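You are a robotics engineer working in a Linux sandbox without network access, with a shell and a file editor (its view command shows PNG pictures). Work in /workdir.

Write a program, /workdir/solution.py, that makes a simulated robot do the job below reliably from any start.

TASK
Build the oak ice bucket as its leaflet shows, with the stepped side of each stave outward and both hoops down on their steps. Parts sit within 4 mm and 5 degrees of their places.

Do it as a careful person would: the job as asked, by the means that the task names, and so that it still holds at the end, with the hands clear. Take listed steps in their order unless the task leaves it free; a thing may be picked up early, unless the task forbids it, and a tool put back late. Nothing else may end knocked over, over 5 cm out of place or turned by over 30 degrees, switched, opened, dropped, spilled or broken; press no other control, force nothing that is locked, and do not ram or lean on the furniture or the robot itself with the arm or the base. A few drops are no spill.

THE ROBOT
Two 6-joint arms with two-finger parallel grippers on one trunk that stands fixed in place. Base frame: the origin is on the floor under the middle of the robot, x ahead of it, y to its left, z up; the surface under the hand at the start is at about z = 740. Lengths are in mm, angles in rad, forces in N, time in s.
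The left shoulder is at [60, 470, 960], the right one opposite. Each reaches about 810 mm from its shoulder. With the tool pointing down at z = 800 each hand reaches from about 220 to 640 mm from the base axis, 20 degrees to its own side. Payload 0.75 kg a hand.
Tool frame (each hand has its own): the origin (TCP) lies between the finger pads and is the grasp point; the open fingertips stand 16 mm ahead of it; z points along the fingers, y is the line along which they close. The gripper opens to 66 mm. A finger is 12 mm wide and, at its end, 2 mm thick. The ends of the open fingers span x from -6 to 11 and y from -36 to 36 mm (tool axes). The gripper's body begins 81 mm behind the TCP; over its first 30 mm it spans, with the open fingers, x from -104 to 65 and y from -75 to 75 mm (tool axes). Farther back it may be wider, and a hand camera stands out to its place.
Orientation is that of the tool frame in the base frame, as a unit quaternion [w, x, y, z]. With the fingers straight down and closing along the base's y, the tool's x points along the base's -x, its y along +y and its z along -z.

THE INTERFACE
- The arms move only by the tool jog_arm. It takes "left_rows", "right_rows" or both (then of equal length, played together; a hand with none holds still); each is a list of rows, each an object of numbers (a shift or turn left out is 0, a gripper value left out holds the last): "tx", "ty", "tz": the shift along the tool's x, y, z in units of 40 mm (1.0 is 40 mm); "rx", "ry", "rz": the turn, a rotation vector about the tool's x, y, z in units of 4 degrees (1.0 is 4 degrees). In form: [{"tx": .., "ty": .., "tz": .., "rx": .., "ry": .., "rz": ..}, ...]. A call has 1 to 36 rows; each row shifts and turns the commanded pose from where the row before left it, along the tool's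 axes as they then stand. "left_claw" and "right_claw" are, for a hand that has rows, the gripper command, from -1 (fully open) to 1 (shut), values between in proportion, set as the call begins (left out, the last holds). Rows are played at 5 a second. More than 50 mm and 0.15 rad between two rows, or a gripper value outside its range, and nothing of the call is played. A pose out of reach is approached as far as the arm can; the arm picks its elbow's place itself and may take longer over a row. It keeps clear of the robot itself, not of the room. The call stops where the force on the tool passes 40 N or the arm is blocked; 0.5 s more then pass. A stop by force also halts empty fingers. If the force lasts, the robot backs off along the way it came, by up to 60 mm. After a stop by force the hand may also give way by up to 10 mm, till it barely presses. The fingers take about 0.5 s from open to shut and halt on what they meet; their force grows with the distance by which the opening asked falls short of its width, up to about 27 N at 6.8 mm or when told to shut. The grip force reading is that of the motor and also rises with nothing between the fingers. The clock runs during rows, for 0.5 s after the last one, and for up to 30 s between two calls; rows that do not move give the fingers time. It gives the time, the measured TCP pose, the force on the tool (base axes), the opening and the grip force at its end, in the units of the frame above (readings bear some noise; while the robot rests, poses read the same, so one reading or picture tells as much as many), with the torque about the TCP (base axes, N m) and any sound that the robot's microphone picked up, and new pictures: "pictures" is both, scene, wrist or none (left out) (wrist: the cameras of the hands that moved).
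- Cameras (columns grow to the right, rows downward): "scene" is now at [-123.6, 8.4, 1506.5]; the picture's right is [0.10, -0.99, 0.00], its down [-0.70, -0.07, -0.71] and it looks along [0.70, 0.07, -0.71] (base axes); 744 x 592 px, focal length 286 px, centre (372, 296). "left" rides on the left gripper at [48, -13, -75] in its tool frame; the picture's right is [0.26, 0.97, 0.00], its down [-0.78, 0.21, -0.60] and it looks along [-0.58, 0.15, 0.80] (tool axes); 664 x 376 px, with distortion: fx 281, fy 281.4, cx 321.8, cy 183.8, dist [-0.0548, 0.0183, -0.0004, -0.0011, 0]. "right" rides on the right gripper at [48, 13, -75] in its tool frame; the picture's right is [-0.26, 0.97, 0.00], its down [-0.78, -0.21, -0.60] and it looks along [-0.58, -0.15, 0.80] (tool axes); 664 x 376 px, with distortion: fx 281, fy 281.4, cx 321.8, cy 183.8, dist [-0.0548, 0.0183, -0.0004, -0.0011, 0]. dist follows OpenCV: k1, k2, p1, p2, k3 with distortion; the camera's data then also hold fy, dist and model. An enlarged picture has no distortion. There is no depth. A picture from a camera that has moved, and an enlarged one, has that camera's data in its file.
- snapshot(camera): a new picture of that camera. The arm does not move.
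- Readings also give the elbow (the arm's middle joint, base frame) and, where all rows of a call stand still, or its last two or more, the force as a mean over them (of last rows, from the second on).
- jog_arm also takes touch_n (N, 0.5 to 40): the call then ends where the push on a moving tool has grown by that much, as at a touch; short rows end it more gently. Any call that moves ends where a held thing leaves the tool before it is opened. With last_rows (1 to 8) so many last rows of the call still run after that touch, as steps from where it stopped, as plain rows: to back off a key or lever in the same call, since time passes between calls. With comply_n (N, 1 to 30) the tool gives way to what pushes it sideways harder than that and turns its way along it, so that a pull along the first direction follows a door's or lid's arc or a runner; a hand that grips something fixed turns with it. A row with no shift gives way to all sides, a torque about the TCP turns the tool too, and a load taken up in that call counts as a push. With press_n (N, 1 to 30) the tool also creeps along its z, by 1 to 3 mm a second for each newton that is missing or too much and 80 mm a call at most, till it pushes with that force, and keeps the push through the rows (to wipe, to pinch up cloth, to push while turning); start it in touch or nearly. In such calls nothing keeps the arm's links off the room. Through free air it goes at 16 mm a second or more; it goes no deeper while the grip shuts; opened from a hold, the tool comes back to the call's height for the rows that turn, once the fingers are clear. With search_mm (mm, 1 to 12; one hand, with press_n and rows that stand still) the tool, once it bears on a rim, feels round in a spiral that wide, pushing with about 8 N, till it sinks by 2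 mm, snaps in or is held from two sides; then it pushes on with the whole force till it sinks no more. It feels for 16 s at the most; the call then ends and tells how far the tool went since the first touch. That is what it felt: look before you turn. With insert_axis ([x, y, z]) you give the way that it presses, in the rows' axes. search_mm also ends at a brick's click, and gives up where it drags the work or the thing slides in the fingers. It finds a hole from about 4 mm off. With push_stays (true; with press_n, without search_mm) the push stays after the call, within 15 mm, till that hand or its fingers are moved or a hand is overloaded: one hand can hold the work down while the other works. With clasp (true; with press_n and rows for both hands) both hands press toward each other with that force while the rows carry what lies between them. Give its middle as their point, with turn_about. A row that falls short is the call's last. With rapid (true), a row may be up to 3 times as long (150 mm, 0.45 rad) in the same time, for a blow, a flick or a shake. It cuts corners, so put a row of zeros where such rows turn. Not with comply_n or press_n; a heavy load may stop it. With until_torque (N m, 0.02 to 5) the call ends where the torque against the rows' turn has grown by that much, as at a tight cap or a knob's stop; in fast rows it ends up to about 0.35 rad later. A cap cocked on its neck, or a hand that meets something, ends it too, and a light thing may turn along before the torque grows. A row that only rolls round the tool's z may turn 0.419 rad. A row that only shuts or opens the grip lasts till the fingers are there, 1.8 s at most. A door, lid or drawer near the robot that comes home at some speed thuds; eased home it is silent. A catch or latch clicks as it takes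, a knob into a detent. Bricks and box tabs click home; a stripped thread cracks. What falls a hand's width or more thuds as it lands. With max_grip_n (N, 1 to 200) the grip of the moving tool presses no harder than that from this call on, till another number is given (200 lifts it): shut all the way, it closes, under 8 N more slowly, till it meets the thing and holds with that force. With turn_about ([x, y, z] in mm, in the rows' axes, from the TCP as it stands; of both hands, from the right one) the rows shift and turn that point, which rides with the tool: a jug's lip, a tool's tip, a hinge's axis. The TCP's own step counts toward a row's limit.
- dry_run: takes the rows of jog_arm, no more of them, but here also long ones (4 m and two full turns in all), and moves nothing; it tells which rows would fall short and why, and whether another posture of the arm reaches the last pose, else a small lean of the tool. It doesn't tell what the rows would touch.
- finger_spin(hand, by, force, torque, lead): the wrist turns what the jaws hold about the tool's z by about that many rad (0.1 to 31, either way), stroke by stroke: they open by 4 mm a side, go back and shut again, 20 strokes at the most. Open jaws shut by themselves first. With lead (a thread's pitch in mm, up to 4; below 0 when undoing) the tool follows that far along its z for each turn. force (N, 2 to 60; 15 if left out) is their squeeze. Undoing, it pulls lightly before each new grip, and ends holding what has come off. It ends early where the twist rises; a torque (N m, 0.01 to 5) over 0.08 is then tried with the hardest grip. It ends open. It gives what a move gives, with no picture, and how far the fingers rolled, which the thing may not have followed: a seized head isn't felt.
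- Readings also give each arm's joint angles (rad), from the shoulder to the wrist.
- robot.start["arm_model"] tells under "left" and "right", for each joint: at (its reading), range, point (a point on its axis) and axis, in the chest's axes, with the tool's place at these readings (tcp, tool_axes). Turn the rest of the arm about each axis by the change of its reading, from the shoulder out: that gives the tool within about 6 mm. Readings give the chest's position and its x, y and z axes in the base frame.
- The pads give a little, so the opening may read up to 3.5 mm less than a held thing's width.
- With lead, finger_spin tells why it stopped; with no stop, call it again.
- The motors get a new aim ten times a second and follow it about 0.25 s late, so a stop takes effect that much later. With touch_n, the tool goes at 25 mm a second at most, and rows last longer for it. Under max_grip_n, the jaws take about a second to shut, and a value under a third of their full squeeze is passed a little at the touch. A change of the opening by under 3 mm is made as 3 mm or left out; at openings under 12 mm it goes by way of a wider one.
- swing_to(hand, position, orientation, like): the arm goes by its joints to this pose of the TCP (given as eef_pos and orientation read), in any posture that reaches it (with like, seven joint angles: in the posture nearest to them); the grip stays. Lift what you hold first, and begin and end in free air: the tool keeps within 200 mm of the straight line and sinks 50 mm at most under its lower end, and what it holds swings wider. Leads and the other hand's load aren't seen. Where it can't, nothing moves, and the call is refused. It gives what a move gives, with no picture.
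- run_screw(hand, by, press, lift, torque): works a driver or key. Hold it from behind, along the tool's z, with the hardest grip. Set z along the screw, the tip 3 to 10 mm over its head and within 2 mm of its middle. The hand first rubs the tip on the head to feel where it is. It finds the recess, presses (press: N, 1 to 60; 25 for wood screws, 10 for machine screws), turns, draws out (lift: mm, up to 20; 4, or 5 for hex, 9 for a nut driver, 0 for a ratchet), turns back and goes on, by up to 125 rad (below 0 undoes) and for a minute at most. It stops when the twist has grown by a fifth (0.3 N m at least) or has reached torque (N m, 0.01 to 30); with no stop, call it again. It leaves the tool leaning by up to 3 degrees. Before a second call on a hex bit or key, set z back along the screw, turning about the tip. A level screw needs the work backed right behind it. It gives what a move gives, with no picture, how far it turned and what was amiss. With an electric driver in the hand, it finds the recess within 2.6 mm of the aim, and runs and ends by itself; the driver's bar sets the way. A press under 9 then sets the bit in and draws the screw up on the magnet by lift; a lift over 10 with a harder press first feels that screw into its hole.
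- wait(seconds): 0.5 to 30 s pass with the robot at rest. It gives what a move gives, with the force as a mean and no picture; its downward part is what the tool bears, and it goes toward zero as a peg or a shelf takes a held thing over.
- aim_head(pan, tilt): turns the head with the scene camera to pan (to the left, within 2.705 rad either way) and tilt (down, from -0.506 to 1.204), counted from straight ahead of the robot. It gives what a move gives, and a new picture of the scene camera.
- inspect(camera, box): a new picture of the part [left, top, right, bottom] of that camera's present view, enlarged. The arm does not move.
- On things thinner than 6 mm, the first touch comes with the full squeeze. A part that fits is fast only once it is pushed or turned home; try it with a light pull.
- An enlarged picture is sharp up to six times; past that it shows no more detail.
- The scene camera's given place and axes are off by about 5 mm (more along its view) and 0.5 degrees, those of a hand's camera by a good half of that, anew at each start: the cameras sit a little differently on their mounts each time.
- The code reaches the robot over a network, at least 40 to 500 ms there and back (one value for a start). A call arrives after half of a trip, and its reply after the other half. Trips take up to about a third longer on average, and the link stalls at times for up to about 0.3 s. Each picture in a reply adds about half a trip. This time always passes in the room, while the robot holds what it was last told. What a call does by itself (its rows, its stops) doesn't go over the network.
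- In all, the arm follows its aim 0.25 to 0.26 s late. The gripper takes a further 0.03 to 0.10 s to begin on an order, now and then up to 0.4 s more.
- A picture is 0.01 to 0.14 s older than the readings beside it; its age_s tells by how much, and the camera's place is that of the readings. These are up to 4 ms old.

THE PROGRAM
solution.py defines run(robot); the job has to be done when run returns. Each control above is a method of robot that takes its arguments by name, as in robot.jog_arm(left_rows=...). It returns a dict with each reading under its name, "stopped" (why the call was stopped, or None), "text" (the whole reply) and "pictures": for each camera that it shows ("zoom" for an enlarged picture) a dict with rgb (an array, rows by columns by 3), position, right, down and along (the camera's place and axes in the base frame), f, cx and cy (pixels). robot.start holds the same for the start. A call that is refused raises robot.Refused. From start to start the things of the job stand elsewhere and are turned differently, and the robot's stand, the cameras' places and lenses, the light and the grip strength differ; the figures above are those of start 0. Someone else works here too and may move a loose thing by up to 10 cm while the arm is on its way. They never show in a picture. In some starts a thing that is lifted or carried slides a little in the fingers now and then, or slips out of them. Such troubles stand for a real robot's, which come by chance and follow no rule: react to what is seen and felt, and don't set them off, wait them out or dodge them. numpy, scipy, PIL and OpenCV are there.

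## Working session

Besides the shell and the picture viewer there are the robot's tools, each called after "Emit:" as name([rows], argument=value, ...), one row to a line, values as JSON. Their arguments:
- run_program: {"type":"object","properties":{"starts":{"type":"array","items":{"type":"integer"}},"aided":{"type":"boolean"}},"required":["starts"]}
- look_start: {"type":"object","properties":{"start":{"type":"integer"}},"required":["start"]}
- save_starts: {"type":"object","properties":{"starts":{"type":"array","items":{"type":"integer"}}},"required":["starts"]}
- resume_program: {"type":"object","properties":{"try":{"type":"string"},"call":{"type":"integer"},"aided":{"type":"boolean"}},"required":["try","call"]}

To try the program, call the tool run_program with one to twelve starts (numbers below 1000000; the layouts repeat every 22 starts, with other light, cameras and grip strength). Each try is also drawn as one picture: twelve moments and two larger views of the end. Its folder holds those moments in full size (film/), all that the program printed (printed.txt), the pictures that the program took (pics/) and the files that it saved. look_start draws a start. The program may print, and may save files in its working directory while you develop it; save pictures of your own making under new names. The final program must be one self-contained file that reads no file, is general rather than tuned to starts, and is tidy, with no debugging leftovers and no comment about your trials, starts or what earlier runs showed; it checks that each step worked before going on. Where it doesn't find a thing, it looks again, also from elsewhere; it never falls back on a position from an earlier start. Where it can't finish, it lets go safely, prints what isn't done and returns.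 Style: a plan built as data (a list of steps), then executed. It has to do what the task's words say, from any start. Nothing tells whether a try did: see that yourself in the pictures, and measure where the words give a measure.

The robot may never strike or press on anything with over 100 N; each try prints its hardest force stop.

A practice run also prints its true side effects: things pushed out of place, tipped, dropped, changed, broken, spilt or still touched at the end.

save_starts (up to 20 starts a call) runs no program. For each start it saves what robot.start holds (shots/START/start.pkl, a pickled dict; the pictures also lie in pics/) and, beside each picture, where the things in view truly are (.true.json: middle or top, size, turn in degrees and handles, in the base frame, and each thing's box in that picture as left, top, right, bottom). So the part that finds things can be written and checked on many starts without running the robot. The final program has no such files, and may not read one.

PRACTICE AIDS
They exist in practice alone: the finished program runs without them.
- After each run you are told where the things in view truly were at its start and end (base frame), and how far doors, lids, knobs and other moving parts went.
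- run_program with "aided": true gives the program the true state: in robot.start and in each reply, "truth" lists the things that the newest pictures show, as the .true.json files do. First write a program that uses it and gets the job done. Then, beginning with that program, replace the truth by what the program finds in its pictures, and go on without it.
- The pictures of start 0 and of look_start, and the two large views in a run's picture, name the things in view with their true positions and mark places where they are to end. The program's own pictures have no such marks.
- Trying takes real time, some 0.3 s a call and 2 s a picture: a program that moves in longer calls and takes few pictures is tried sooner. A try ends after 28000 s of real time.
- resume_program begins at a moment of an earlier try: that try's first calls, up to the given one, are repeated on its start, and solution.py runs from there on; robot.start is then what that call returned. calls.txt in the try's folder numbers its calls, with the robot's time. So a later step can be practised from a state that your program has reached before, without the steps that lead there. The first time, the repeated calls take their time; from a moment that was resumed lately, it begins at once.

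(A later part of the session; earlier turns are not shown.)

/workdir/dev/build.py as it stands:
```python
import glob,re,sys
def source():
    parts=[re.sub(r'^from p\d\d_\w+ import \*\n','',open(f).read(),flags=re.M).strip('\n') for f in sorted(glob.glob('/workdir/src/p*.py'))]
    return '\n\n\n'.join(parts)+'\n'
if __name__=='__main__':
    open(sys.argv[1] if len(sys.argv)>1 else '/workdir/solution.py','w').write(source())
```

```bash
cd /workdir; python dev/build.py; python dev/lint.py; wc -l solution.py; sed -n 1,420p solution.py
```

```text
unused ['run']
unused attrs set()
undefined set()
twice []
2806 lines
2806 solution.py
"""Builds the oak ice bucket: twelve staves, two hoops, the liner and the lid.

Lengths are in mm, angles in rad, poses are 4 x 4 matrices in the base frame.
"""
import collections
import contextlib
import copy
import functools
import itertools
from dataclasses import dataclass, replace

import cv2
import numpy as np
from scipy.spatial import ConvexHull, cKDTree
from scipy.spatial.transform import Rotation

# ---------------------------------------------------------------- geometry

UP = np.array([0.0, 0.0, 1.0])
SHUFFLER = np.random.default_rng(0)


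def rot(vector):
    return cv2.Rodrigues(np.asarray(vector, float))[0]


def rot_x(angle):
    return rot([angle, 0, 0])


def rot_y(angle):
    return rot([0, angle, 0])


def rot_z(angle):
    return rot([0, 0, angle])


def rotvec(R):
    return Rotation.from_matrix(R).as_rotvec()


def frame(R=None, origin=(0, 0, 0)):
    T = np.eye(4)
    T[:3, 3] = origin
    if R is not None:
        T[:3, :3] = R
    return T


def shift(x=0.0, y=0.0, z=0.0):
    return frame(None, (x, y, z))


def inv(T):
    return frame(T[:3, :3].T, -T[:3, :3].T @ T[:3, 3])


def apply(T, points):
    return np.asarray(points, float) @ T[:3, :3].T + T[:3, 3]


def norm(v):
    return np.linalg.norm(v, axis=-1)


def unit(v):
    v = np.asarray(v, float)
    return v / norm(v)[..., None]


def heading(v):
    return np.arctan2(v[1], v[0])


def nudge(T, x):
    """Poses shifted by x[:3] and turned about their origins by x[3:], in base axes."""
    T = T.copy()
    T[..., :3, 3] += x[..., :3]
    T[..., :3, :3] = Rotation.from_rotvec(x[..., 3:]).as_matrix() @ T[..., :3, :3]
    return T


def difference(A, B):
    """The nudge that takes pose A to pose B."""
    return np.r_[B[:3, 3] - A[:3, 3], rotvec(B[:3, :3] @ A[:3, :3].T)]


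def alike(A, B, distance, angle):
    d = difference(A, B)
    return norm(d[:3]) < distance and norm(d[3:]) < angle


def mean_pose(poses):
    return frame(Rotation.from_matrix([T[:3, :3] for T in poses]).mean().as_matrix(),
                 np.mean([T[:3, 3] for T in poses], 0))


def about(point, R):
    """The motion that turns by R about a point."""
    return frame(R, point - R @ point)


def between(A, B, step=12.0, turn=0.06):
    """Poses along the straight way from A (left out) to B."""
    d = difference(A, B)
    count = max(1, int(np.ceil(max(norm(d[:3]) / step, norm(d[3:]) / turn))))
    return [nudge(A, d * i / count) for i in range(1, count + 1)]


def adjust(misfits, prior, tolerances):
    """The unknowns, about as large as `prior`, that make the misfits small; outliers count little."""
    x = np.zeros(len(prior))
    for tolerance in tolerances:
        error = np.ravel(misfits(x * prior))
        J = np.array([np.ravel(misfits((x + 1e-4 * step) * prior)) - error for step in np.eye(len(x))]) / 1e-4
        weighted = J / (1 + (error / tolerance) ** 2)
        x -= np.linalg.solve(weighted @ J.T + np.eye(len(x)), weighted @ error + x)
    return x * prior


def ring(radius, z, count=48):
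    angles = np.linspace(0, 2 * np.pi, count + 1)
    return np.c_[radius * np.cos(angles), radius * np.sin(angles), np.full(count + 1, z)]


def drum(centre, radius, low, high, count=12):
    return np.r_[ring(radius, low, count), ring(radius, high, count)] + [centre[0], centre[1], 0]


def corners(x, y, z):
    return np.array(list(itertools.product(x, y, z)), float)


def sides(hull):
    """The planes that bound a convex body, as outward normal and offset."""
    planes = ConvexHull(hull).equations
    return np.float32(planes[np.unique(planes[:, :3].round(3), axis=0, return_index=True)[1]])


def surface(hulls, step=4.0):
    """Points spread over the faces of convex bodies."""
    points = []
    for hull in hulls:
        for a, b, c in hull[ConvexHull(hull).simplices]:
            count = int(max(norm(a - b), norm(b - c), norm(c - a)) / step) + 1
            i, j = np.triu_indices(count + 1)
            points.append(a + np.outer(j / count, b - a) + np.outer(i / count, c - b))
    points = np.concatenate(points)
    return np.float32(points[np.unique(np.rint(points / step), axis=0, return_index=True)[1]])


class Body:
    """Convex pieces that move together."""

    def __init__(self, hulls):
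        self.vertices = np.concatenate(hulls)
        planes = [sides(hull) for hull in hulls]
        self.sides = np.array([np.resize(some, (max(map(len, planes)), 4)) for some in planes])

    def gap(self, T, cloud, limit=50.0):
        """How far the body at pose T stays from the points, up to a limit; below 0 if it takes some in."""
        M = np.float32(inv(T))
        local = M[:3, :3] @ cloud.T + M[:3, 3:]
        low, high = self.vertices.min(0)[:, None] - limit, self.vertices.max(0)[:, None] + limit
        local = local[:, ((local > low) & (local < high)).all(0)]
        return (self.sides[..., :3] @ local + self.sides[..., 3:]).max(1).min(initial=limit)

    def height(self, T):
        return (T[..., 2, :3] @ self.vertices.T).min(-1) + T[..., 2, 3]


# -------------------------------------------------------------- kinematics

SIDE = {"left": 1, "right": -1}
UPPER_ARM, ELBOW_BEND, FOREARM, HAND = np.hypot(60, 300), np.arctan2(60, 300), 300.0, 200.0
JOINT_LOW = np.array([-3.05, -1.81, 0.035, -3.05, -1.83, -3.05])
JOINT_HIGH = np.array([3.05, 1.22, 3.10, 3.05, 2.19, 3.05])


def shoulder(side):
    return np.array([60.0, 470.0 * side, 960.0])


def chain(side, q):
    """The tool's pose, and a point and the axis of each joint."""
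    base = shoulder(side)
    R1 = rot_z(-side * q[0])
    R2 = R1 @ rot_y(q[1])
    R3 = R2 @ rot_y(q[2] - np.pi / 2)
    R4 = R3 @ rot_x(-side * q[3])
    R5 = R4 @ rot_y(q[4])
    R6 = R5 @ rot_x(-side * q[5])
    elbow = base + R2 @ [60, 0, 300]
    wrist = elbow + FOREARM * R3[:, 0]
    tool = frame(np.array([-R6[:, 2], R6[:, 1], R6[:, 0]]).T, wrist + HAND * R6[:, 0])
    axes = [-side * R1[:, 2], R1[:, 1], R1[:, 1], -side * R3[:, 0], R4[:, 1], -side * R5[:, 0]]
    return tool, np.array([base, base, elbow, wrist, wrist, wrist]), np.array(axes)


def forward(side, q):
    return chain(side, q)[0]


def postures(side, T):
    """All joint angles, elbow up, that put the tool at T."""
    d = T[:3, 3] - HAND * T[:3, 2] - shoulder(side)
    reach = norm(d)
    if not 120 < reach < UPPER_ARM + FOREARM - 0.2:
        return []
    waist = heading(d)
    lift = (np.pi / 2 - np.arctan2(d[2], np.hypot(d[0], d[1])) - ELBOW_BEND
            - np.arccos((UPPER_ARM ** 2 + reach ** 2 - FOREARM ** 2) / (2 * UPPER_ARM * reach)))
    elbow = np.arccos((reach ** 2 - UPPER_ARM ** 2 - FOREARM ** 2) / (2 * UPPER_ARM * FOREARM)) + ELBOW_BEND
    M = (rot_z(waist) @ rot_y(lift + elbow - np.pi / 2)).T @ (T[:3, [2, 1, 0]] * [1, 1, -1])
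    found = [np.array([-side * waist, lift, elbow,
                       -side * np.arctan2(flip * M[1, 0], -flip * M[2, 0]),
                       flip * np.arccos(min(1.0, max(-1.0, M[0, 0]))),
                       -side * np.arctan2(flip * M[0, 1], flip * M[0, 2])]) for flip in (1, -1)]
    return [q for q in found if (q > JOINT_LOW).all() and (q < JOINT_HIGH).all()]


def nearest_posture(side, T, like):
    return min(postures(side, T), key=lambda q: np.abs(q - like).sum(), default=None)


def gravity_torque(side, q):
    """Rough torque of the arm's own weight about each joint, in N m."""
    tool, points, axes = chain(side, q)
    links = [(0.8, (points[1] + points[2]) / 2, 2), (0.7, (points[2] + points[3]) / 2, 3),
             (0.8, apply(tool, [-12, 0, -120]), 6)]
    torque = np.zeros(6)
    for mass, centre, count in links:
        lever = centre - points[:count]
        torque[:count] += 9.81e-3 * mass * (lever[:, 0] * axes[:count, 1] - lever[:, 1] * axes[:count, 0])
    return torque


# ------------------------------------------------------------ edge matching

BINS = 16


def edge_kernel(angle):
    y, x = np.mgrid[-7:8, -7:8]
    across = x * np.cos(angle) + y * np.sin(angle)
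    along = y * np.cos(angle) - x * np.sin(angle)
    kernel = across * np.exp(-0.5 * (across / 0.8) ** 2 - 0.5 * (along / 2.6) ** 2)
    return np.float32(kernel / (kernel * across).sum())


KERNELS = [edge_kernel(k * np.pi / BINS) for k in range(BINS)]


def peak_offset(before, peak, after):
    return 0.5 * (before - after) / np.minimum(before - 2 * peak + after, -1e-9)


def given_pose(picture):
    U, _, V = np.linalg.svd(np.c_[picture["right"], picture["down"], picture["along"]])
    return frame(U @ V, picture["position"])


class Camera:
    """A pinhole camera at a pose."""

    def __init__(self, picture, pose):
        self.height, self.width = picture["rgb"].shape[:2]
        self.f = picture["f"]
        self.centre = np.array([picture["cx"], picture["cy"]]) - 0.5
        self.pose = pose

    @property
    def eye(self):
        return self.pose[:3, 3]

    def project(self, points):
        X = apply(inv(self.pose), points)
        return X[..., :2] / np.maximum(X[..., 2:], 5) * self.f + self.centre

    def rays(self, pixels):
        flat = (np.asarray(pixels) - self.centre) / self.f
        return unit(np.concatenate([flat, np.ones(flat.shape[:-1] + (1,))], -1) @ self.pose[:3, :3].T)

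    def on_plane(self, pixels, z):
        rays = self.rays(pixels)
        return self.eye + rays * ((z - self.eye[2]) / np.minimum(rays[..., 2], -1e-3))[..., None]

    def scale(self, point):
        """Pixels to the millimetre at a point."""
        return self.f / ((point - self.eye) @ self.pose[:3, 2])

    def depths(self, hulls):
        """For every second pixel, how far off the nearest of these convex bodies is."""
        depth = np.full(((self.height + 1) // 2, (self.width + 1) // 2), np.inf, np.float32)
        for hull in hulls:
            local = apply(inv(self.pose), hull)
            pixels = self.project(hull) / 2
            low, high = np.clip([pixels.min(0), pixels.max(0) + 2], 0, depth.shape[::-1]).astype(int)
            if local[:, 2].max() < 5 or (low == high).any():
                continue
            u, v = (np.float32((2 * np.arange(low[n], high[n]) + 0.5 - self.centre[n]) / self.f) for n in (0, 1))
            enter, leave = np.float32(1), np.float32(1e4)
            for a, b, c, d in sides(local):
                slope = a * u + (b * v + c)[:, None]
                cross = -d / np.where(slope == 0, 1e-9, slope)
                enter = np.where(slope < 0, np.maximum(enter, cross), enter)
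                leave = np.where(slope < 0, leave, np.minimum(leave, cross))
            patch = depth[low[1]:high[1], low[0]:high[0]]
            np.minimum(patch, enter, out=patch, where=enter < leave)
        return depth


class View(Camera):
    """An undistorted picture reduced to its sharp edges; `hiders` are bodies that hide what lies behind them."""

    def __init__(self, picture, pose, hiders=()):
        super().__init__(picture, pose)
        self.rgb = picture["rgb"]
        self.given = given_pose(picture)
        self.depth = self.depths(hiders)
        self.hidden = np.isfinite(self.depth).repeat(2, 0).repeat(2, 1)[:self.height, :self.width]
        self._find_edges()
        self._index_edges()
        self.edge_depth = self.depth[self.pixel[:, 1] // 2, self.pixel[:, 0] // 2]
        self.clear = np.isinf(self.edge_depth)

    def behind(self, hulls):
        """This view, knowing that these bodies hide what lies behind them."""
        view = copy.copy(self)
        view.depth = np.minimum(self.depth, self.depths(hulls))
        return view

    def moved(self, motion):
        view = copy.copy(self)
        view.pose = motion @ self.pose
        return view

    def besides(self, shape, T):
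        """This view without what a thing hides, and without the thing's own edges."""
        view = self.behind(shape.placed(T))
        match = Match(self, shape, T[None])
        seen = match.length[0] > 0
        if seen.any():
            samples = np.c_[match.x[0], match.y[0]][seen]
            normals = np.c_[match.nx[0], match.ny[0]][seen]
            scale = match.scale[0, seen].mean()
            distance, near = cKDTree(samples).query(self.place, k=4, distance_upper_bound=4 * scale + 1)
            near = np.minimum(near, len(samples) - 1)
            across = np.abs(((self.place[:, None] - samples[near]) * normals[near]).sum(-1))
            parallel = np.abs((self.normal[:, None] * normals[near]).sum(-1)) > 0.95
            own = (np.isfinite(distance) & parallel & (across < 0.8 + 0.7 * scale)).any(1)
            view.weight = np.where(own, 0.2 * self.weight, self.weight)
        return view

    def _find_edges(self):
        grey = np.sqrt(np.float32(self.rgb) @ np.float32([0.35, 0.5, 0.15]) + 12)
        response = np.array([cv2.filter2D(grey, -1, kernel) for kernel in KERNELS])
        noise = 1.48 * np.median(np.abs(response[2::4, ::3, ::3]))
        strong = np.maximum(response.max(0), -response.min(0)) > max(2 * noise, 0.02)
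        y, x = np.array(np.nonzero(strong[5:-5, 5:-5])) + 5
        size = np.abs(response[:, y, x])
        k, n = size.argmax(0), np.arange(len(x))
        peak, sign = size[k, n], np.sign(response[k, y, x])
        angle = (k + peak_offset(size[k - 1, n], peak, size[(k + 1) % BINS, n])) * np.pi / BINS

        def beside(across, along=0):
            u = x + across * np.cos(angle) - along * np.sin(angle)
            v = y + across * np.sin(angle) + along * np.cos(angle)
            i, j = v.astype(int), u.astype(int)
            u, v = u - j, v - i
            return sign * ((response[k, i, j] * (1 - u) + response[k, i, j + 1] * u) * (1 - v)
                           + (response[k, i + 1, j] * (1 - u) + response[k, i + 1, j + 1] * u) * v)

        before, after = beside(-1), beside(1)
        crest = (peak >= before) & (peak > after)
        x, y, k, peak, sign, angle, before, after = (
            a[crest] for a in (x, y, k, peak, sign, angle, before, after))
        flanks = np.array([beside(-2.2), beside(2.2)])
        sharpness = (peak - np.maximum(0, np.minimum(flanks, peak).mean(0))) / np.hypot(2.6 * noise, 0.07)
        halo = (flanks.min(0) < -3.5 * peak) | (np.minimum(beside(0, -3), beside(0, 3)) < 0.25 * peak)
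        weight = sharpness ** 3 / (1 + sharpness ** 3) * ~halo
        keep = np.nonzero(weight > max(0.35, np.sort(weight)[-60000:].min(initial=1)))[0]
        normal = np.c_[np.cos(angle), np.sin(angle)]
        place = np.c_[x, y] + normal * peak_offset(before, peak, after)[:, None]
        # Edge 0 stands for "none near".
        self.pixel = np.r_[[[0, 0]], np.c_[x, y][keep]]
        self.place = np.float32(np.r_[[[-999, -999]], place[keep]])
        self.normal = np.float32(np.r_[[[1, 0]], normal[keep]])
        self.angle, self.weight = (np.float32(np.r_[0, a[keep]]) for a in (angle % np.pi, weight))

    def _index_edges(self):
        self.nearest = np.zeros((BINS, self.height, self.width), np.uint16)
        self.density = np.zeros((BINS, self.height // 4 + 1, self.width // 4 + 1), np.float32)
        for k in range(BINS):
            parallel = np.abs((self.angle * BINS / np.pi - k + BINS / 2) % BINS - BINS / 2) < 1.25
            parallel[0] = True
            edges = np.nonzero(parallel)[0]
            x, y = self.pixel[edges].T
            blank = np.ones((self.height, self.width), np.uint8)
            blank[y, x] = 0
            labels = cv2.distanceTransformWithLabels(blank, cv2.DIST_L2, 3, labelType=cv2.DIST_LABEL_PIXEL)[1]
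            self.nearest[k] = np.r_[0, edges][labels]
            np.add.at(self.density[k], (y // 4, x // 4), self.weight[edges] / 16)
            self.density[k] = cv2.GaussianBlur(self.density[k], (0, 0), 2.5)


class Shape:
    """Samples along a solid's edges, with a table of the directions from which each is seen.

    A line is (points, window); a window (nx, ny, nz, low, high) limits the cosine between
    that normal and the way to the eye. Edges that fall within `merge` mm count as one.
    The hulls hide edges too, unless other bodies are given for `hiding`.
    """

    def __init__(self, lines, hulls, step=4.0, merge=0.0, hiding=None):
        samples, windows = [], []
        for points, window in lines:
            for a, b in itertools.pairwise(np.array(points, float)):
                count = max(1, round(norm(b - a) / step))
```

```bash
cd /workdir; cat src/p40_robot.py
```

```text
from p35_staves import *
# -------------------------------------------------------------- the robot

DOWN = np.diag([-1.0, 1.0, -1.0])
OPEN = 66.0
EMPTY = 0.8


class Trouble(Exception):
    """A step did not go as planned."""


class NoWay(Trouble):
    """An arm finds no free way to a place."""


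def finger_hulls(width, margin=0.0):
    """The two fingers in the tool frame, at this opening."""
    m = margin
    finger = np.r_[corners((-4 - m, 8 + m), (-m, 2 + m), (16 + m,)),
                   corners((-22 - m, 21 + m), (-m, 29 + m), (-48, -81))] + [0, width / 2, 0]
    return [finger, finger * [1, -1, 1]]


def body_hulls(side):
    """The hand without its fingers, in the tool frame: rail, cameras and wrist."""
    return [corners((-22, 22), (-64, 64), (-106, -78)),
            corners((-106, -22), (-23, 23), (-142, -90)),
            corners((22, 66), (-13 * side - 14, -13 * side + 14), (-104, -68)),
            corners((-32, 32), (-32, 32), (-225, -106))]


def strain(q):
    """How near a posture is to the arm's limits and to where it loses precision; 0 is easy."""
    margin = np.minimum(q - JOINT_LOW, JOINT_HIGH - q).min()
    terms = [(q[2] - 2.3) / 0.45, (0.75 - q[2]) / 0.35, (0.35 - abs(q[4])) / 0.25, (0.35 - margin) / 0.25,
             (abs(q[3]) - 1.6) / 0.8]
    return sum(max(0, term) ** 2 for term in terms)


class Arm:
    """One arm: its calibration, its friction, where it is and was told to be, and its load.

    `load` is the shape in its fingers, and `held` that shape's pose in the tool frame.
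    """

    def __init__(self, name, start):
        self.name, self.side = name, SIDE[name]
        self.read(start)
        self.offset = np.zeros(6)
        self.given_mount = inv(forward(self.side, self.reading)) @ given_pose(start["pictures"][name])
        self.mount = self.given_mount
        self.command = forward(self.side, self.reading)
        self.goal = self.reading.copy()
        self.trend = np.zeros(6)
        self.bias = np.zeros(6)
        self.load, self.held = None, None
        self.lag = np.radians([0.1, 0.9, 0.4, 0.3, 0.3, 0.35])
        self.sag = np.radians([0, -0.3, -0.1, 0, 0, 0])

    def read(self, reply):
        self.reading = np.delete(np.array(reply[self.name + "_joint angles"], float), 2)
        self.width = reply[self.name + "_grip_width"]

    @property
    def joints(self):
        return self.reading + self.offset

    @property
    def pose(self):
        return forward(self.side, self.joints)

    def claw(self, opening):
        return {self.name + "_claw": float(np.clip(1 - 2 * opening / OPEN, -1, 1))}

    def hulls(self, margin=0.0):
        """The hand and its load, in the tool frame."""
        load = self.load.placed(self.held) if self.load else []
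        return finger_hulls(self.width, margin) + body_hulls(self.side) + load

    def placed(self):
        """The hand, its load, the upper arm and the forearm, as they stand."""
        tool, points, _ = chain(self.side, self.joints)
        knuckle = corners(*[(-32, 32)] * 3)
        return ([apply(tool, hull) for hull in self.hulls(1.5)]
                + [np.r_[knuckle + points[n], knuckle + points[n + 1]] for n in (1, 2)])

    def points(self):
        return surface(self.placed(), 20)

    def camera_pose(self, reading, given):
        """The true pose of the hand camera; its given pose is finer than the joint readings."""
        fine = inv(forward(self.side, reading) @ self.given_mount) @ given
        return forward(self.side, reading + self.offset) @ self.mount @ fine

    def solve(self, T, like=None):
        return nearest_posture(self.side, T, self.goal if like is None else like)

    def easiest(self, T):
        return min(postures(self.side, T), key=strain, default=None)

    def line(self, q, T, step=12.0):
        """Joint angles along the straight way from q (left out) to the tool pose T, or None."""
        way = [q]
        for P in between(forward(self.side, q), T, step):
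            way.append(self.solve(P, way[-1]))
            if way[-1] is None or np.abs(way[-1] - way[-2]).max() > 0.5:
                return None
        return way[1:]

    def lead(self, q):
        """The commanded pose that brings the joints from the last goal to q, against their friction."""
        self.trend = np.clip(self.trend + (q - self.goal) / 0.002, -1, 1)
        self.goal = q
        extra = self.bias + self.lag * self.trend + self.sag * gravity_torque(self.side, q)
        return forward(self.side, q - self.offset + extra)

    def tool_for_view(self, eye, target, down):
        """The tool pose that shows the target above the fingers, seen from the eye."""
        z = unit(target - eye)
        y = unit(down - z * (z @ down))
        return frame(np.array([np.cross(y, z), y, z]).T @ rot_x(-0.28), eye) @ inv(self.mount)


def row(A, B):
    """The row from pose A toward pose B, rounded as the robot takes it, and the pose it leads to."""
    step = inv(A) @ B
    values = np.r_[step[:3, 3] / 40, rotvec(step[:3, :3]) / np.radians(4)].round(2)
    return (dict(zip(("tx", "ty", "tz", "rx", "ry", "rz"), values.tolist())),
            A @ frame(rot(values[3:] * np.radians(4)), values[:3] * 40))


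def joint_way(side, start, end, step=32.0):
    """Joint angles from start (left out) to end, in steps that suit one row each."""
    count = max(1, int(np.ceil(np.abs(end - start).max() / 0.17)))
    while True:
        way = np.linspace(start, end, count + 1)
        poses = [forward(side, q) for q in way]
        worst = max(max(norm(d[:3]) / step, norm(d[3:]) / 0.11)
                    for d in itertools.starmap(difference, itertools.pairwise(poses)))
        if worst <= 1:
            return list(way[1:])
        count = int(np.ceil(count * worst))


class Rig:
    """The robot, moved and read in true coordinates."""

    def __init__(self, robot):
        self.robot = robot
        self.reply = robot.start
        self.arms = {name: Arm(name, robot.start) for name in SIDE}
        self.left, self.right = self.arms.values()
        self.pictures = dict(robot.start["pictures"])
        self.head_error = np.eye(4)

    def call(self, control, **arguments):
        self.reply = getattr(self.robot, control)(**arguments)
        for arm in self.arms.values():
            arm.read(self.reply)
        for arm in self.arms.values():
            gone = "left the tool" in str(self.reply["stopped"]) and arm.width < 2.5
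            if arm.load and (gone or arm.width < EMPTY):
                arm.load = None
                self.resync(arm)
                raise Trouble(f"what the {arm.name} hand held has slipped out")
        return self.reply

    def send(self, commands, settle=2, **options):
        """Plays commanded poses, one list for each arm; gives the reason for a stop, if any."""
        ways = {arm: [P for A, B in itertools.pairwise([arm.command] + poses) for P in between(A, B, 48, 0.145)]
                for arm, poses in commands.items()}
        length = max(map(len, ways.values())) + settle
        for first in range(0, length, 36):
            rows = {arm.name + "_rows": [] for arm in ways}
            for arm, way in ways.items():
                for n in range(first, min(first + 36, length)):
                    values, arm.command = row(arm.command, way[min(n, len(way) - 1)])
                    rows[arm.name + "_rows"].append(values)
            if self.call("jog_arm", **rows, **options)["stopped"]:
                for arm in ways:
                    self.resync(arm)
                return self.reply["stopped"]
        return None

    def resync(self, arm):
        """After a stop the robot has set its command to where the tool got."""
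        arm.goal = arm.joints
        arm.command = forward(arm.side, arm.reading)

    def swing(self, arm, T, like):
        """Commands a nearby pose outright, in the posture with about these joint readings."""
        x, y, z, w = Rotation.from_matrix(T[:3, :3]).as_quat().tolist()
        stopped = self.call("swing_to", hand=arm.name, position=T[:3, 3].tolist(), orientation=[w, x, y, z],
                            like=np.insert(like, 2, 0).tolist())["stopped"]
        arm.command = T
        if stopped:
            self.resync(arm)
        return stopped

    def anchor(self, arm, q):
        """Ends the drift that rows gather."""
        with contextlib.suppress(self.robot.Refused):
            self.swing(arm, arm.lead(q), q - arm.offset)

    def follow(self, ways, **options):
        return self.send({arm: [arm.lead(q) for q in way] for arm, way in ways.items()}, **options)

    def straight(self, arm, T, step=12.0, **options):
        way = arm.line(arm.goal, T, step)
        if way is None:
            raise Trouble("a straight move leaves the arm's reach")
        return self.follow({arm: way}, **options)

    def approach(self, arm, T, back, stages=(24, 8, 0), **options):
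        """Goes to T against the direction `back`; each stage makes up for what the last fell short."""
        for distance in stages:
            arm.bias += np.clip(0.8 * (arm.goal - arm.joints), -0.02, 0.02)
            stopped = self.straight(arm, shift(*back * distance) @ T, 4 + distance / 2, **options)
            if stopped:
                return stopped
        return None

    def other(self, arm):
        return self.right if arm is self.left else self.left

    def route(self, arm, goal, cloud, floor):
        """The joint angles along a way to the goal that keeps clear of the points and over the floor."""
        body, other = Body(arm.hulls()), cKDTree(self.other(arm).points())
        cloud = np.float32(np.r_[cloud, other.data])

        def room(q):
            T, joints, _ = chain(arm.side, q)
            forearm = other.query(np.linspace(joints[2], joints[3], 6))[0].min() - 36
            return min(body.gap(T, cloud), body.height(T) - floor, forearm)

        def raised(q, angle):
            return np.clip(q + np.array([0, -1, 0.3, 0, 0.5, 0]) * angle, JOINT_LOW, JOINT_HIGH)

        def lifted(q, height):
            T = shift(z=height) @ forward(arm.side, q)
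            return (arm.line(q, T, 25) or [raised(q, height / 450)])[-1]

        home = arm.solve(frame(DOWN, (350, 330 * arm.side, 1100)))
        vias = [[]] + [[lifted(arm.goal, a), lifted(goal, b)]
                       for a, b in itertools.product((0, 70, 160), repeat=2)][1:]
        vias += [[lifted(arm.goal, a), home, lifted(goal, a)] for a in (0, 70, 160)]
        needed = min(20, room(arm.goal) - 2, room(goal) - 2)
        best, least = None, np.inf
        for via in vias:
            way = [q for a, b in itertools.pairwise([arm.goal] + via + [goal]) for q in joint_way(arm.side, a, b)]
            if len(way) < least:
                rooms = np.array([room(q) for q in way + [(a + b) / 2 for a, b in itertools.pairwise(way)]])
                cost = len(way) + 0.5 * np.square(1 - rooms / 50).sum() + 10 * max(0, needed - rooms.min())
                if rooms.min() > min(needed, 4) and cost < least:
                    best, least = way, cost
        if best is None:
            raise NoWay(f"the {arm.name} arm finds no free way")
        return best

    def travel(self, arm, goal, cloud, floor=TABLE_Z, opening=None):
        if goal is None:
            raise Trouble(f"a place is out of the {arm.name} arm's reach")
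        if opening is None and np.abs(goal - arm.goal).max() < 0.002:
            return
        way = self.route(arm, goal, cloud, floor)
        arm.bias = np.zeros(6)
        if self.follow({arm: way}, settle=1, **({} if opening is None else arm.claw(opening))):
            raise Trouble(f"the {arm.name} arm was stopped on its way: {self.reply['stopped']}")
        self.anchor(arm, goal)

    def grip(self, arm, opening, settle=4):
        """Opens or shuts the fingers; a stop halts them, so they are then told once more."""
        for _ in range(2):
            if not self.send({arm: [arm.command]}, settle, **arm.claw(opening)):
                return

    def back_off(self, arm, way):
        """Shifts the hand from where it truly is, as far along the way as it reaches."""
        arm.goal, arm.bias = arm.joints, np.zeros(6)
        for share in (1, 0.6, 0.3):
            line = arm.line(arm.goal, shift(*share * way) @ arm.pose, 8)
            if line:
                return self.follow({arm: line}, settle=1)
        return None

    def turn_head(self, pan, tilt):
        self.pictures["scene"] = self.call("aim_head", pan=float(pan), tilt=float(tilt))["pictures"]["scene"]

    def camera(self, name):
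        """The named camera as it stands, with its whole field."""
        picture = self.pictures[name]
        if name == "scene":
            return Camera(picture, given_pose(picture) @ self.head_error)
        return Camera(picture, self.arms[name].pose @ self.arms[name].mount)

    def look(self, name, points, hiders=()):
        """An enlarged view that takes in these points, with the robot and the hiders left out."""
        camera = self.camera(name)
        hiders = list(hiders)
        for arm in self.arms.values():
            hulls = arm.placed()
            hiders += hulls[:2] if arm.name == name else hulls[:6] + hulls[-2:]
        size = np.array([camera.width, camera.height])
        pixels = np.clip(camera.project(points), 0, size)
        half = size / 2 * np.clip((np.ptp(pixels, axis=0) / size).max(), 1 / 6, 1)
        middle = np.clip((pixels.min(0) + pixels.max(0)) / 2, half, size - half)
        box = np.rint(np.r_[middle - half, middle + half]).astype(int).tolist()
        picture = self.robot.inspect(camera=name, box=box)["pictures"]["zoom"]
        if name == "scene":
            return View(picture, given_pose(picture) @ self.head_error, hiders)
        arm = self.arms[name]
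        return View(picture, arm.camera_pose(arm.reading, given_pose(picture)), hiders)
```

```bash
cd /workdir; cat src/p70_rounds.py src/p90_plan.py
```

```text
from p65_bottom import *
# --------------------------------------------- the hoops, the liner, the lid

TILTS = (0, 0.2, -0.2, 0.4, -0.4, 0.6, -0.6, 0.75, -0.75)


def release_height(part, G):
    """How low over the bottom a part can be brought before the fingers meet the staves."""
    return max(part.place, STAVE_TOP + 1.5 - hand(1, round(part.width) + 8).height(G))


def best_turn(arm, bench, part, G):
    """The least effort to bring a part, held by the grip G, onto the bucket; and the bucket's frame turned to suit."""
    heights = STAVE_TOP + 30, release_height(part, G) - 4
    return min(((effort(arm, [bench.bottom @ turn @ shift(z=z) @ G for z in heights]), bench.bottom @ turn)
                for turn in YAWS), key=lambda entry: entry[0])


def round_grip(rig, bench, part):
    """The best grip on a round part that also serves for putting it in its place, or None."""
    P, options = bench.rounds[part.name], []
    cloud = near(bench.cloud(part), P[:3, 3], 330)
    opening = round(part.width) + 26
    for arm, tilt, flip in itertools.product(rig.arms.values(), TILTS, (0, np.pi)):
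        G = fingertips_at((0, *part.grip), tilt, flip, part.depth - 3 * abs(tilt))
        placing = best_turn(arm, bench, part, G)[0] + 3 * tilt ** 2
        for T in P @ np.array(YAWS) @ G if placing < np.inf else []:
            cost = placing + effort(arm, [T, T @ shift(z=-STAND_OFF), shift(z=60) @ T])
            cost += sum(2.0 for F in bench.failed_grips if alike(T, F, 25, 0.5))
            if cost < np.inf and hand(arm.side, opening).height(T) > TABLE_Z + 3:
                options.append(Grip(cost, arm, T, opening, part.width))
    own = np.float32(apply(P, part.points))
    for grip in sorted(options, key=lambda grip: grip.cost):
        body = hand(grip.arm.side, opening)
        if min(body.gap(grip.back(back), cloud) for back in (0, 30, 60)) > 5 and body.gap(grip.pose, own) > 2:
            return grip
    return None


def watch_bucket(rig, bench, arm):
    """Takes a hand to where it sees the bucket from its side, well clear of the other arm."""
    middle, other = bench.bottom[:3, 3] + 80 * UP, rig.other(arm).points()
    cloud = np.float32(np.r_[bench.cloud(), other, other - 60 * UP, other + 40 * UP])
    rig.travel(arm, vantage(arm, middle, (-0.1, arm.side, 0.9), 330, cloud), bench.cloud(), TABLE_Z + 40)


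def views_of_bucket(rig, bench):
    """Views of the bucket from the head and from both its sides."""
    for arm in sorted(rig.arms.values(), key=lambda arm: norm((arm.pose - bench.bottom)[:2, 3])):
        with contextlib.suppress(NoWay):
            watch_bucket(rig, bench, arm)
    return aligned_views(rig, bench, rig.right, drum(bench.bottom[:3, 3], 78, 800, 925), ("scene", "left"))[0]


def tell_ends(rig, bench):
    """From afar the fallen liner's ends look alike; a hand's camera tells its mouth from its base."""
    P = bench.rounds[LINER.name]
    middle, cloud = apply(P, 54 * UP), bench.cloud()
    arm = min(rig.arms.values(), key=lambda arm: norm(shoulder(arm.side) - middle))
    end = P[:3, 2] * np.sign(P[:3, 2] @ (shoulder(arm.side) - middle))
    rig.travel(arm, vantage(arm, middle, end + 0.9 * UP, 290, cloud), cloud, TABLE_Z + 40)
    views = bench.besides_bucket([rig.look(arm.name, drum(middle, 95, TABLE_Z, middle[2] + 70))])
    fits = [fit(views, LINER.shape, T, [4, 4, 3, 0.04, 0.04, 0.04], 30)
            for T in (P, P @ frame(rot_x(np.pi), 108 * UP))]
    bench.rounds[LINER.name] = max(fits, key=lambda found: found[1])[0]


def find_round(rig, bench, part):
    """Looks for a round part from the head: where it was, then all over the table; at last also lying aslant."""
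    last = bench.rounds.pop(part.name, bench.homes.get(part, shift(480, -280, TRAY_Z)))
    waiting, views = [other for other in ROUNDS if other not in bench.mounted], []
    for spot, radius in ((last[:3, 3], 190), ((480, -250), 330), (bench.bottom[:3, 3], 260), ((480, 100), 380)):
        views += bench.besides_bucket([rig.look("scene", drum(spot, radius, TABLE_Z, TABLE_Z + 60))])
        found = find_rounds(views[-1], waiting)
        bench.rounds.update({name: T for name, T in found.items() if not bench.at_bucket(T)})
        if part.name in bench.rounds:
            return
    groups = [bench.besides_bucket(views_of_bucket(rig, bench))] + [[view] for view in views]
    clear_hands(rig, bench)
    known = [(other.shape, bench.rounds[other.name]) for other in waiting if other.name in bench.rounds]
    for views in groups:
        for shape, P in known + [(RACK, bench.rack)]:
            views = [view.besides(shape, P) for view in views]
        T = find_leaning(views, part, bench.ground)
        if T is not None and (len(views) == 1 or norm((T - bench.bottom)[:2, 3]) < 170):
            bench.rounds[part.name] = T
            if part is LINER:
                tell_ends(rig, bench)
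            return
    raise Trouble(f"the {part.name} is not to be seen")


def stand_up(rig, bench):
    """Tips the liner from its side onto its base: two fingertips bear on it and draw the base's top edge over."""
    P, cloud, opening, options = bench.rounds[LINER.name], bench.cloud(LINER), 24, []
    foot = frame(rot_z(heading(P[:, 2])), P[:3, 3] - 55 * UP)
    tips = [rot_y(-angle) @ (22, 0, 93) for angle in np.linspace(0, 1, 6)]
    for arm, tilt, flip in itertools.product(rig.arms.values(), TILTS, (0, np.pi)):
        arc = [foot @ fingertips_at(tip, tilt, flip) for tip in tips]
        cost = effort(arm, [shift(z=60) @ arc[0]] + arc) + 4 * (tilt + 0.6) ** 2
        if cost < np.inf and min(hand(arm.side, opening).gap(T, cloud) for T in arc) > 3:
            options.append((cost, arm, arc))
    if not options:
        raise Trouble("the toppled liner is out of reach")
    _, arm, arc = min(options, key=lambda option: option[0])
    rig.travel(arm, arm.solve(shift(z=60) @ arc[0], arm.easiest(arc[0])), bench.cloud(), opening=opening)
    rig.approach(arm, arc[0], UP, (36, 26, 0))
    for T in arc[1:]:
        rig.straight(arm, T, 5, settle=0)
    rig.back_off(arm, -70 * arc[-1][:3, 2])


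def take_round(rig, bench, part):
    """Goes to a round part, makes sure of it from close by, grips it and lifts it."""
    P = bench.rounds[part.name]
    bench.homes.setdefault(part, P)
    bench.vacated.append(apply(P, part.points))
    grip = round_grip(rig, bench, part)
    if grip is None:
        if part is LINER and abs(P[2, 2]) < 0.4:
            stand_up(rig, bench)
        raise Trouble(f"the {part.name} could not be gripped as it lay")
    arm = grip.arm
    rig.travel(arm, arm.solve(grip.back(STAND_OFF), arm.easiest(grip.pose)), bench.cloud(), opening=grip.opening)
    views = bench.besides_bucket([rig.look(arm.name, apply(P, part.points * [1.15, 1.15, 1]))])
    seen, _ = fit(views, part.shape, P, [4, 4, 3, 0.03, 0.03, 0], 30, freedom=(8, 8, 4, 0.05, 0.05, 1e-4))
    if support(views, part.shape, seen) < 0.4:
        raise Trouble(f"the {part.name} is not where it was seen")
    T = seen @ inv(P) @ grip.pose
    if reach(rig, arm, T):
        rig.grip(arm, 0)
    if not EMPTY < arm.width < grip.opening - 10:
        bench.failed_grips.append(T)
        let_go(rig, arm, grip.opening, -T[:3, 2] * STAND_OFF)
        raise Trouble(f"the fingers did not get hold of the {part.name}")
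    arm.load, arm.held = part.shape, inv(arm.pose) @ seen
    del bench.rounds[part.name]
    sunk = bench.bottom[2, 3] + STAVE_TOP - apply(seen, part.points)[:, 2].min()
    rig.back_off(arm, max(60, (sunk + 20) * bench.at_bucket(seen)) * UP)
    try:
        measure_load(rig, arm)
    finally:
        if arm.load and (arm.pose @ arm.held)[2, 3] < seen[2, 3] + 15:
            bench.failed_grips.append(T)
            let_go(rig, arm, grip.opening, 30 * UP)
    if not arm.load:
        raise Trouble(f"the {part.name} did not come up with the hand")


def put_round(rig, bench, arm, part):
    """Brings a part over the bucket, lowers it as far as the fingers allow and lets go."""
    other = rig.other(arm)
    cost, base = best_turn(arm, bench, part, inv(arm.held))
    if cost == np.inf:
        put_down(rig, bench, arm)
        raise Trouble(f"the {part.name} hangs so that its place is out of reach")
    aim = base @ shift(z=STAVE_TOP + 6)
    rest(rig, bench, other)
    rig.travel(arm, arm.easiest(shift(z=24) @ aim @ inv(arm.held)), bench.cloud(), TABLE_Z + 30)
    with contextlib.suppress(NoWay):
        watch_bucket(rig, bench, other)
    depth = max(3, STAVE_TOP - release_height(part, inv(arm.held)))
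    sunk = insert(rig, bench, arm, Entry(part.name, aim, np.zeros(3), 6, depth, (0.7, 0.7), ("scene", other.name)))
    if part is not LID and sunk > depth + 1:  # fingers that open among the staves can catch one
        arm.goal = arm.joints
        rig.approach(arm, shift(z=sunk - depth) @ arm.pose, UP, (0, 0))
    let_go(rig, arm, part.width + 10, 60 * UP)


def count_staves(rig, bench):
    """Looks that every stave still stands; till a hoop is on, a missing one can be stood again."""
    if len(bench.filled) == SLOTS:
        views = views_of_bucket(rig, bench)
        clear_hands(rig, bench)

        def points(bucket):
            return score([view.behind(bucket.placed(bench.bottom)) for view in views], bucket, bench.bottom[None], 1)[0]

        whole = points(bench.bucket())
        bench.filled -= {slot for slot in range(SLOTS) if points(bench.bucket(but=slot)) > whole + 20}
    while len(bench.filled) < SLOTS:
        if bench.mounted:
            raise Trouble("a stave has come out")
        add_stave(rig, bench, SLOTS)
    bench.counted = True


def fetch_round(rig, bench, part):
    """Finds a round part and takes it. A hoop that has caught on the bare staves may pull one out with it."""
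    clear_hands(rig, bench)
    find_round(rig, bench, part)
    if bench.at_bucket(bench.rounds[part.name]) and not bench.mounted:
        bench.counted = False
    elif not bench.counted:
        count_staves(rig, bench)
    take_round(rig, bench, part)


def part_on_bucket(rig, bench, part):
    """The pose of a round part on the bucket, or None if it is not there."""
    views = bench.besides_bucket(views_of_bucket(rig, bench))
    leans = (-0.12, -0.06, 0, 0.06, 0.12) if part is not LINER else (0,)
    poses = [bench.bottom @ frame(rot([a, b, 0]), (0, 0, z)) for a in leans for b in leans
             for z in np.arange(part.place, STAVE_TOP + 8, 3)]
    P = search(views, part.shape, np.array(poses), (3, 3, 6, 0.08, 0.08, 1e-4))
    return P if support(views, part.shape, P) > 0.35 else None


def press_down(rig, bench, part, P):
    """Runs a fingertip down onto a ring where it stands highest, presses, and draws it outward there."""
    inner, height = part.circles[0]
    high = heading(bench.bottom[:2, 3] - P[:2, 3] - inner * P[:2, 2])
    opening, options = 30, []
    for arm, turn, tilt, flip in itertools.product(rig.arms.values(), (0, 0.25, -0.25, 0.5, -0.5), TILTS, (0, np.pi)):
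        R = rot_z(high + turn - np.pi / 2)
        spot = apply(P, P[:3, :3].T @ R[:, 1] * (inner + 0.5) + height * UP)
        T = frame(R, spot) @ fingertips_at((0, -opening / 2, 0), tilt, flip, -6 * abs(np.sin(tilt)))
        over = max(25, bench.bottom[2, 3] + STAVE_TOP + 25 - spot[2])
        cost = effort(arm, [shift(z=-10) @ T, shift(z=over) @ T]) + 3 * tilt ** 2 + 4 * abs(turn)
        options.append((cost, arm, T, R[:, 1], over))
    cost, arm, T, out, over = min(options, key=lambda option: option[0])
    if cost == np.inf:
        raise Trouble(f"the {part.name} is out of reach")
    rig.travel(arm, arm.solve(shift(z=over) @ T, arm.easiest(T)), bench.cloud(), opening=opening)
    _, tool = aligned_views(rig, bench, arm, drum(bench.bottom[:3, 3], 75, 800, 880), ())
    T = shift(*(arm.pose - tool)[:3, 3]) @ T
    rig.approach(arm, shift(*2 * out + 5 * UP) @ T, UP, (over - 15, 4, 0))
    for outward, down in ((-0.5, -3), (-0.5, 10), (8, 10)):
        rig.straight(arm, shift(*outward * out - down * UP) @ T, 2, settle=1)
    rig.back_off(arm, (over + 15) * UP)


def mount(rig, bench, part):
    """Fetches a round part, puts it on the bucket and sees it down to its place."""
    for _ in range(14):
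        P = None if carrier(rig) or part.name in bench.rounds else part_on_bucket(rig, bench, part)
        if P is None:
            if not carrier(rig):
                fetch_round(rig, bench, part)
            if bench.counted:
                put_round(rig, bench, carrier(rig), part)
            else:
                put_down(rig, bench, carrier(rig))
        elif P[2, 3] - bench.bottom[2, 3] - part.place + 60 * norm(P[:2, 2]) < 2.5:
            bench.mounted.append(part)
            return
        elif part is LID:
            bench.rounds[part.name] = P
            take_round(rig, bench, part)
        else:
            press_down(rig, bench, part, P)
    raise Trouble(f"the {part.name} does not go down to its place")
from p70_rounds import *
# ----------------------------------------------------------------- the plan

@dataclass
class Step:
    name: str
    action: object
    arguments: tuple = ()
    tries: int = 5


def plan():
    return [Step("learning where the hands are", learn_arms, tries=3),
            Step("finding the parts", find_parts, tries=3),
            Step("bringing the bottom within reach", draw_bottom),
            *(Step(f"stave {number}", add_stave, (number,), tries=20) for number in range(1, SLOTS + 1)),
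            Step("counting the staves", count_staves, tries=20),
            Step("black hoop", mount, (BLACK_HOOP,), tries=10),
            Step("brass hoop", mount, (BRASS_HOOP,), tries=10),
            Step("counting the staves under the hoops", count_staves, tries=3),
            Step("steel liner", mount, (LINER,), tries=10),
            Step("lid", mount, (LID,), tries=10),
            Step("taking the hands clear", clear_hands)]


def back_out(rig, bench):
    """Takes both hands out into free air with what they hold."""
    for arm in rig.arms.values():
        rig.resync(arm)
    if bench.rack is None:
        return
    for arm in sorted(rig.arms.values(), key=lambda arm: arm.load is not None):
        body = Body(arm.hulls())
        if body.gap(arm.pose, np.r_[bench.cloud(), rig.other(arm).points()]) < 15 or arm.pose[2, 3] < TABLE_Z + 50:
            rise = np.clip(CLEAR_Z + 10 - body.height(arm.pose), 50, 130)
            rig.back_off(arm, rise * UP if arm.load else -50 * arm.pose[:3, 2])
    clear_hands(rig, bench)


def recover(rig, bench, setbacks):
    """Gets ready for another try; what has been held through several setbacks is put down, to be taken anew."""
    back_out(rig, bench)
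    if bench.rack is not None:
        find_bucket(rig, bench)
    arm = carrier(rig)
    if arm and setbacks % 3 == 0:
        put_down(rig, bench, arm)
    elif arm:
        if arm.load is STAVE:
            show_stave(rig, bench, arm)
        measure_load(rig, arm)


def perform(rig, bench, step):
    """Tries a step till it has worked; tells whether it did."""
    setbacks = 0
    for attempt in range(step.tries):
        try:
            if attempt:
                setbacks = setbacks + 1 if carrier(rig) else 0
                recover(rig, bench, setbacks)
            step.action(rig, bench, *step.arguments)
            return True
        except (Trouble, rig.robot.Refused) as trouble:
            print(f"{step.name}: {trouble}")
    return False


def give_up(rig, bench):
    """Puts down what is held and takes the hands clear."""
    for action in (lambda: back_out(rig, bench),
                   lambda: carrier(rig) and put_down(rig, bench, carrier(rig)),
                   lambda: back_out(rig, bench)):
        with contextlib.suppress(Trouble, rig.robot.Refused):
            action()


def run(robot):
    rig, bench, steps = Rig(robot), Bench(), plan()
    for number, step in enumerate(steps):
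        if not perform(rig, bench, step):
            give_up(rig, bench)
            print("Not done:", ", ".join(step.name for step in steps[number:]))
            return
    print("The ice bucket is built.")
```

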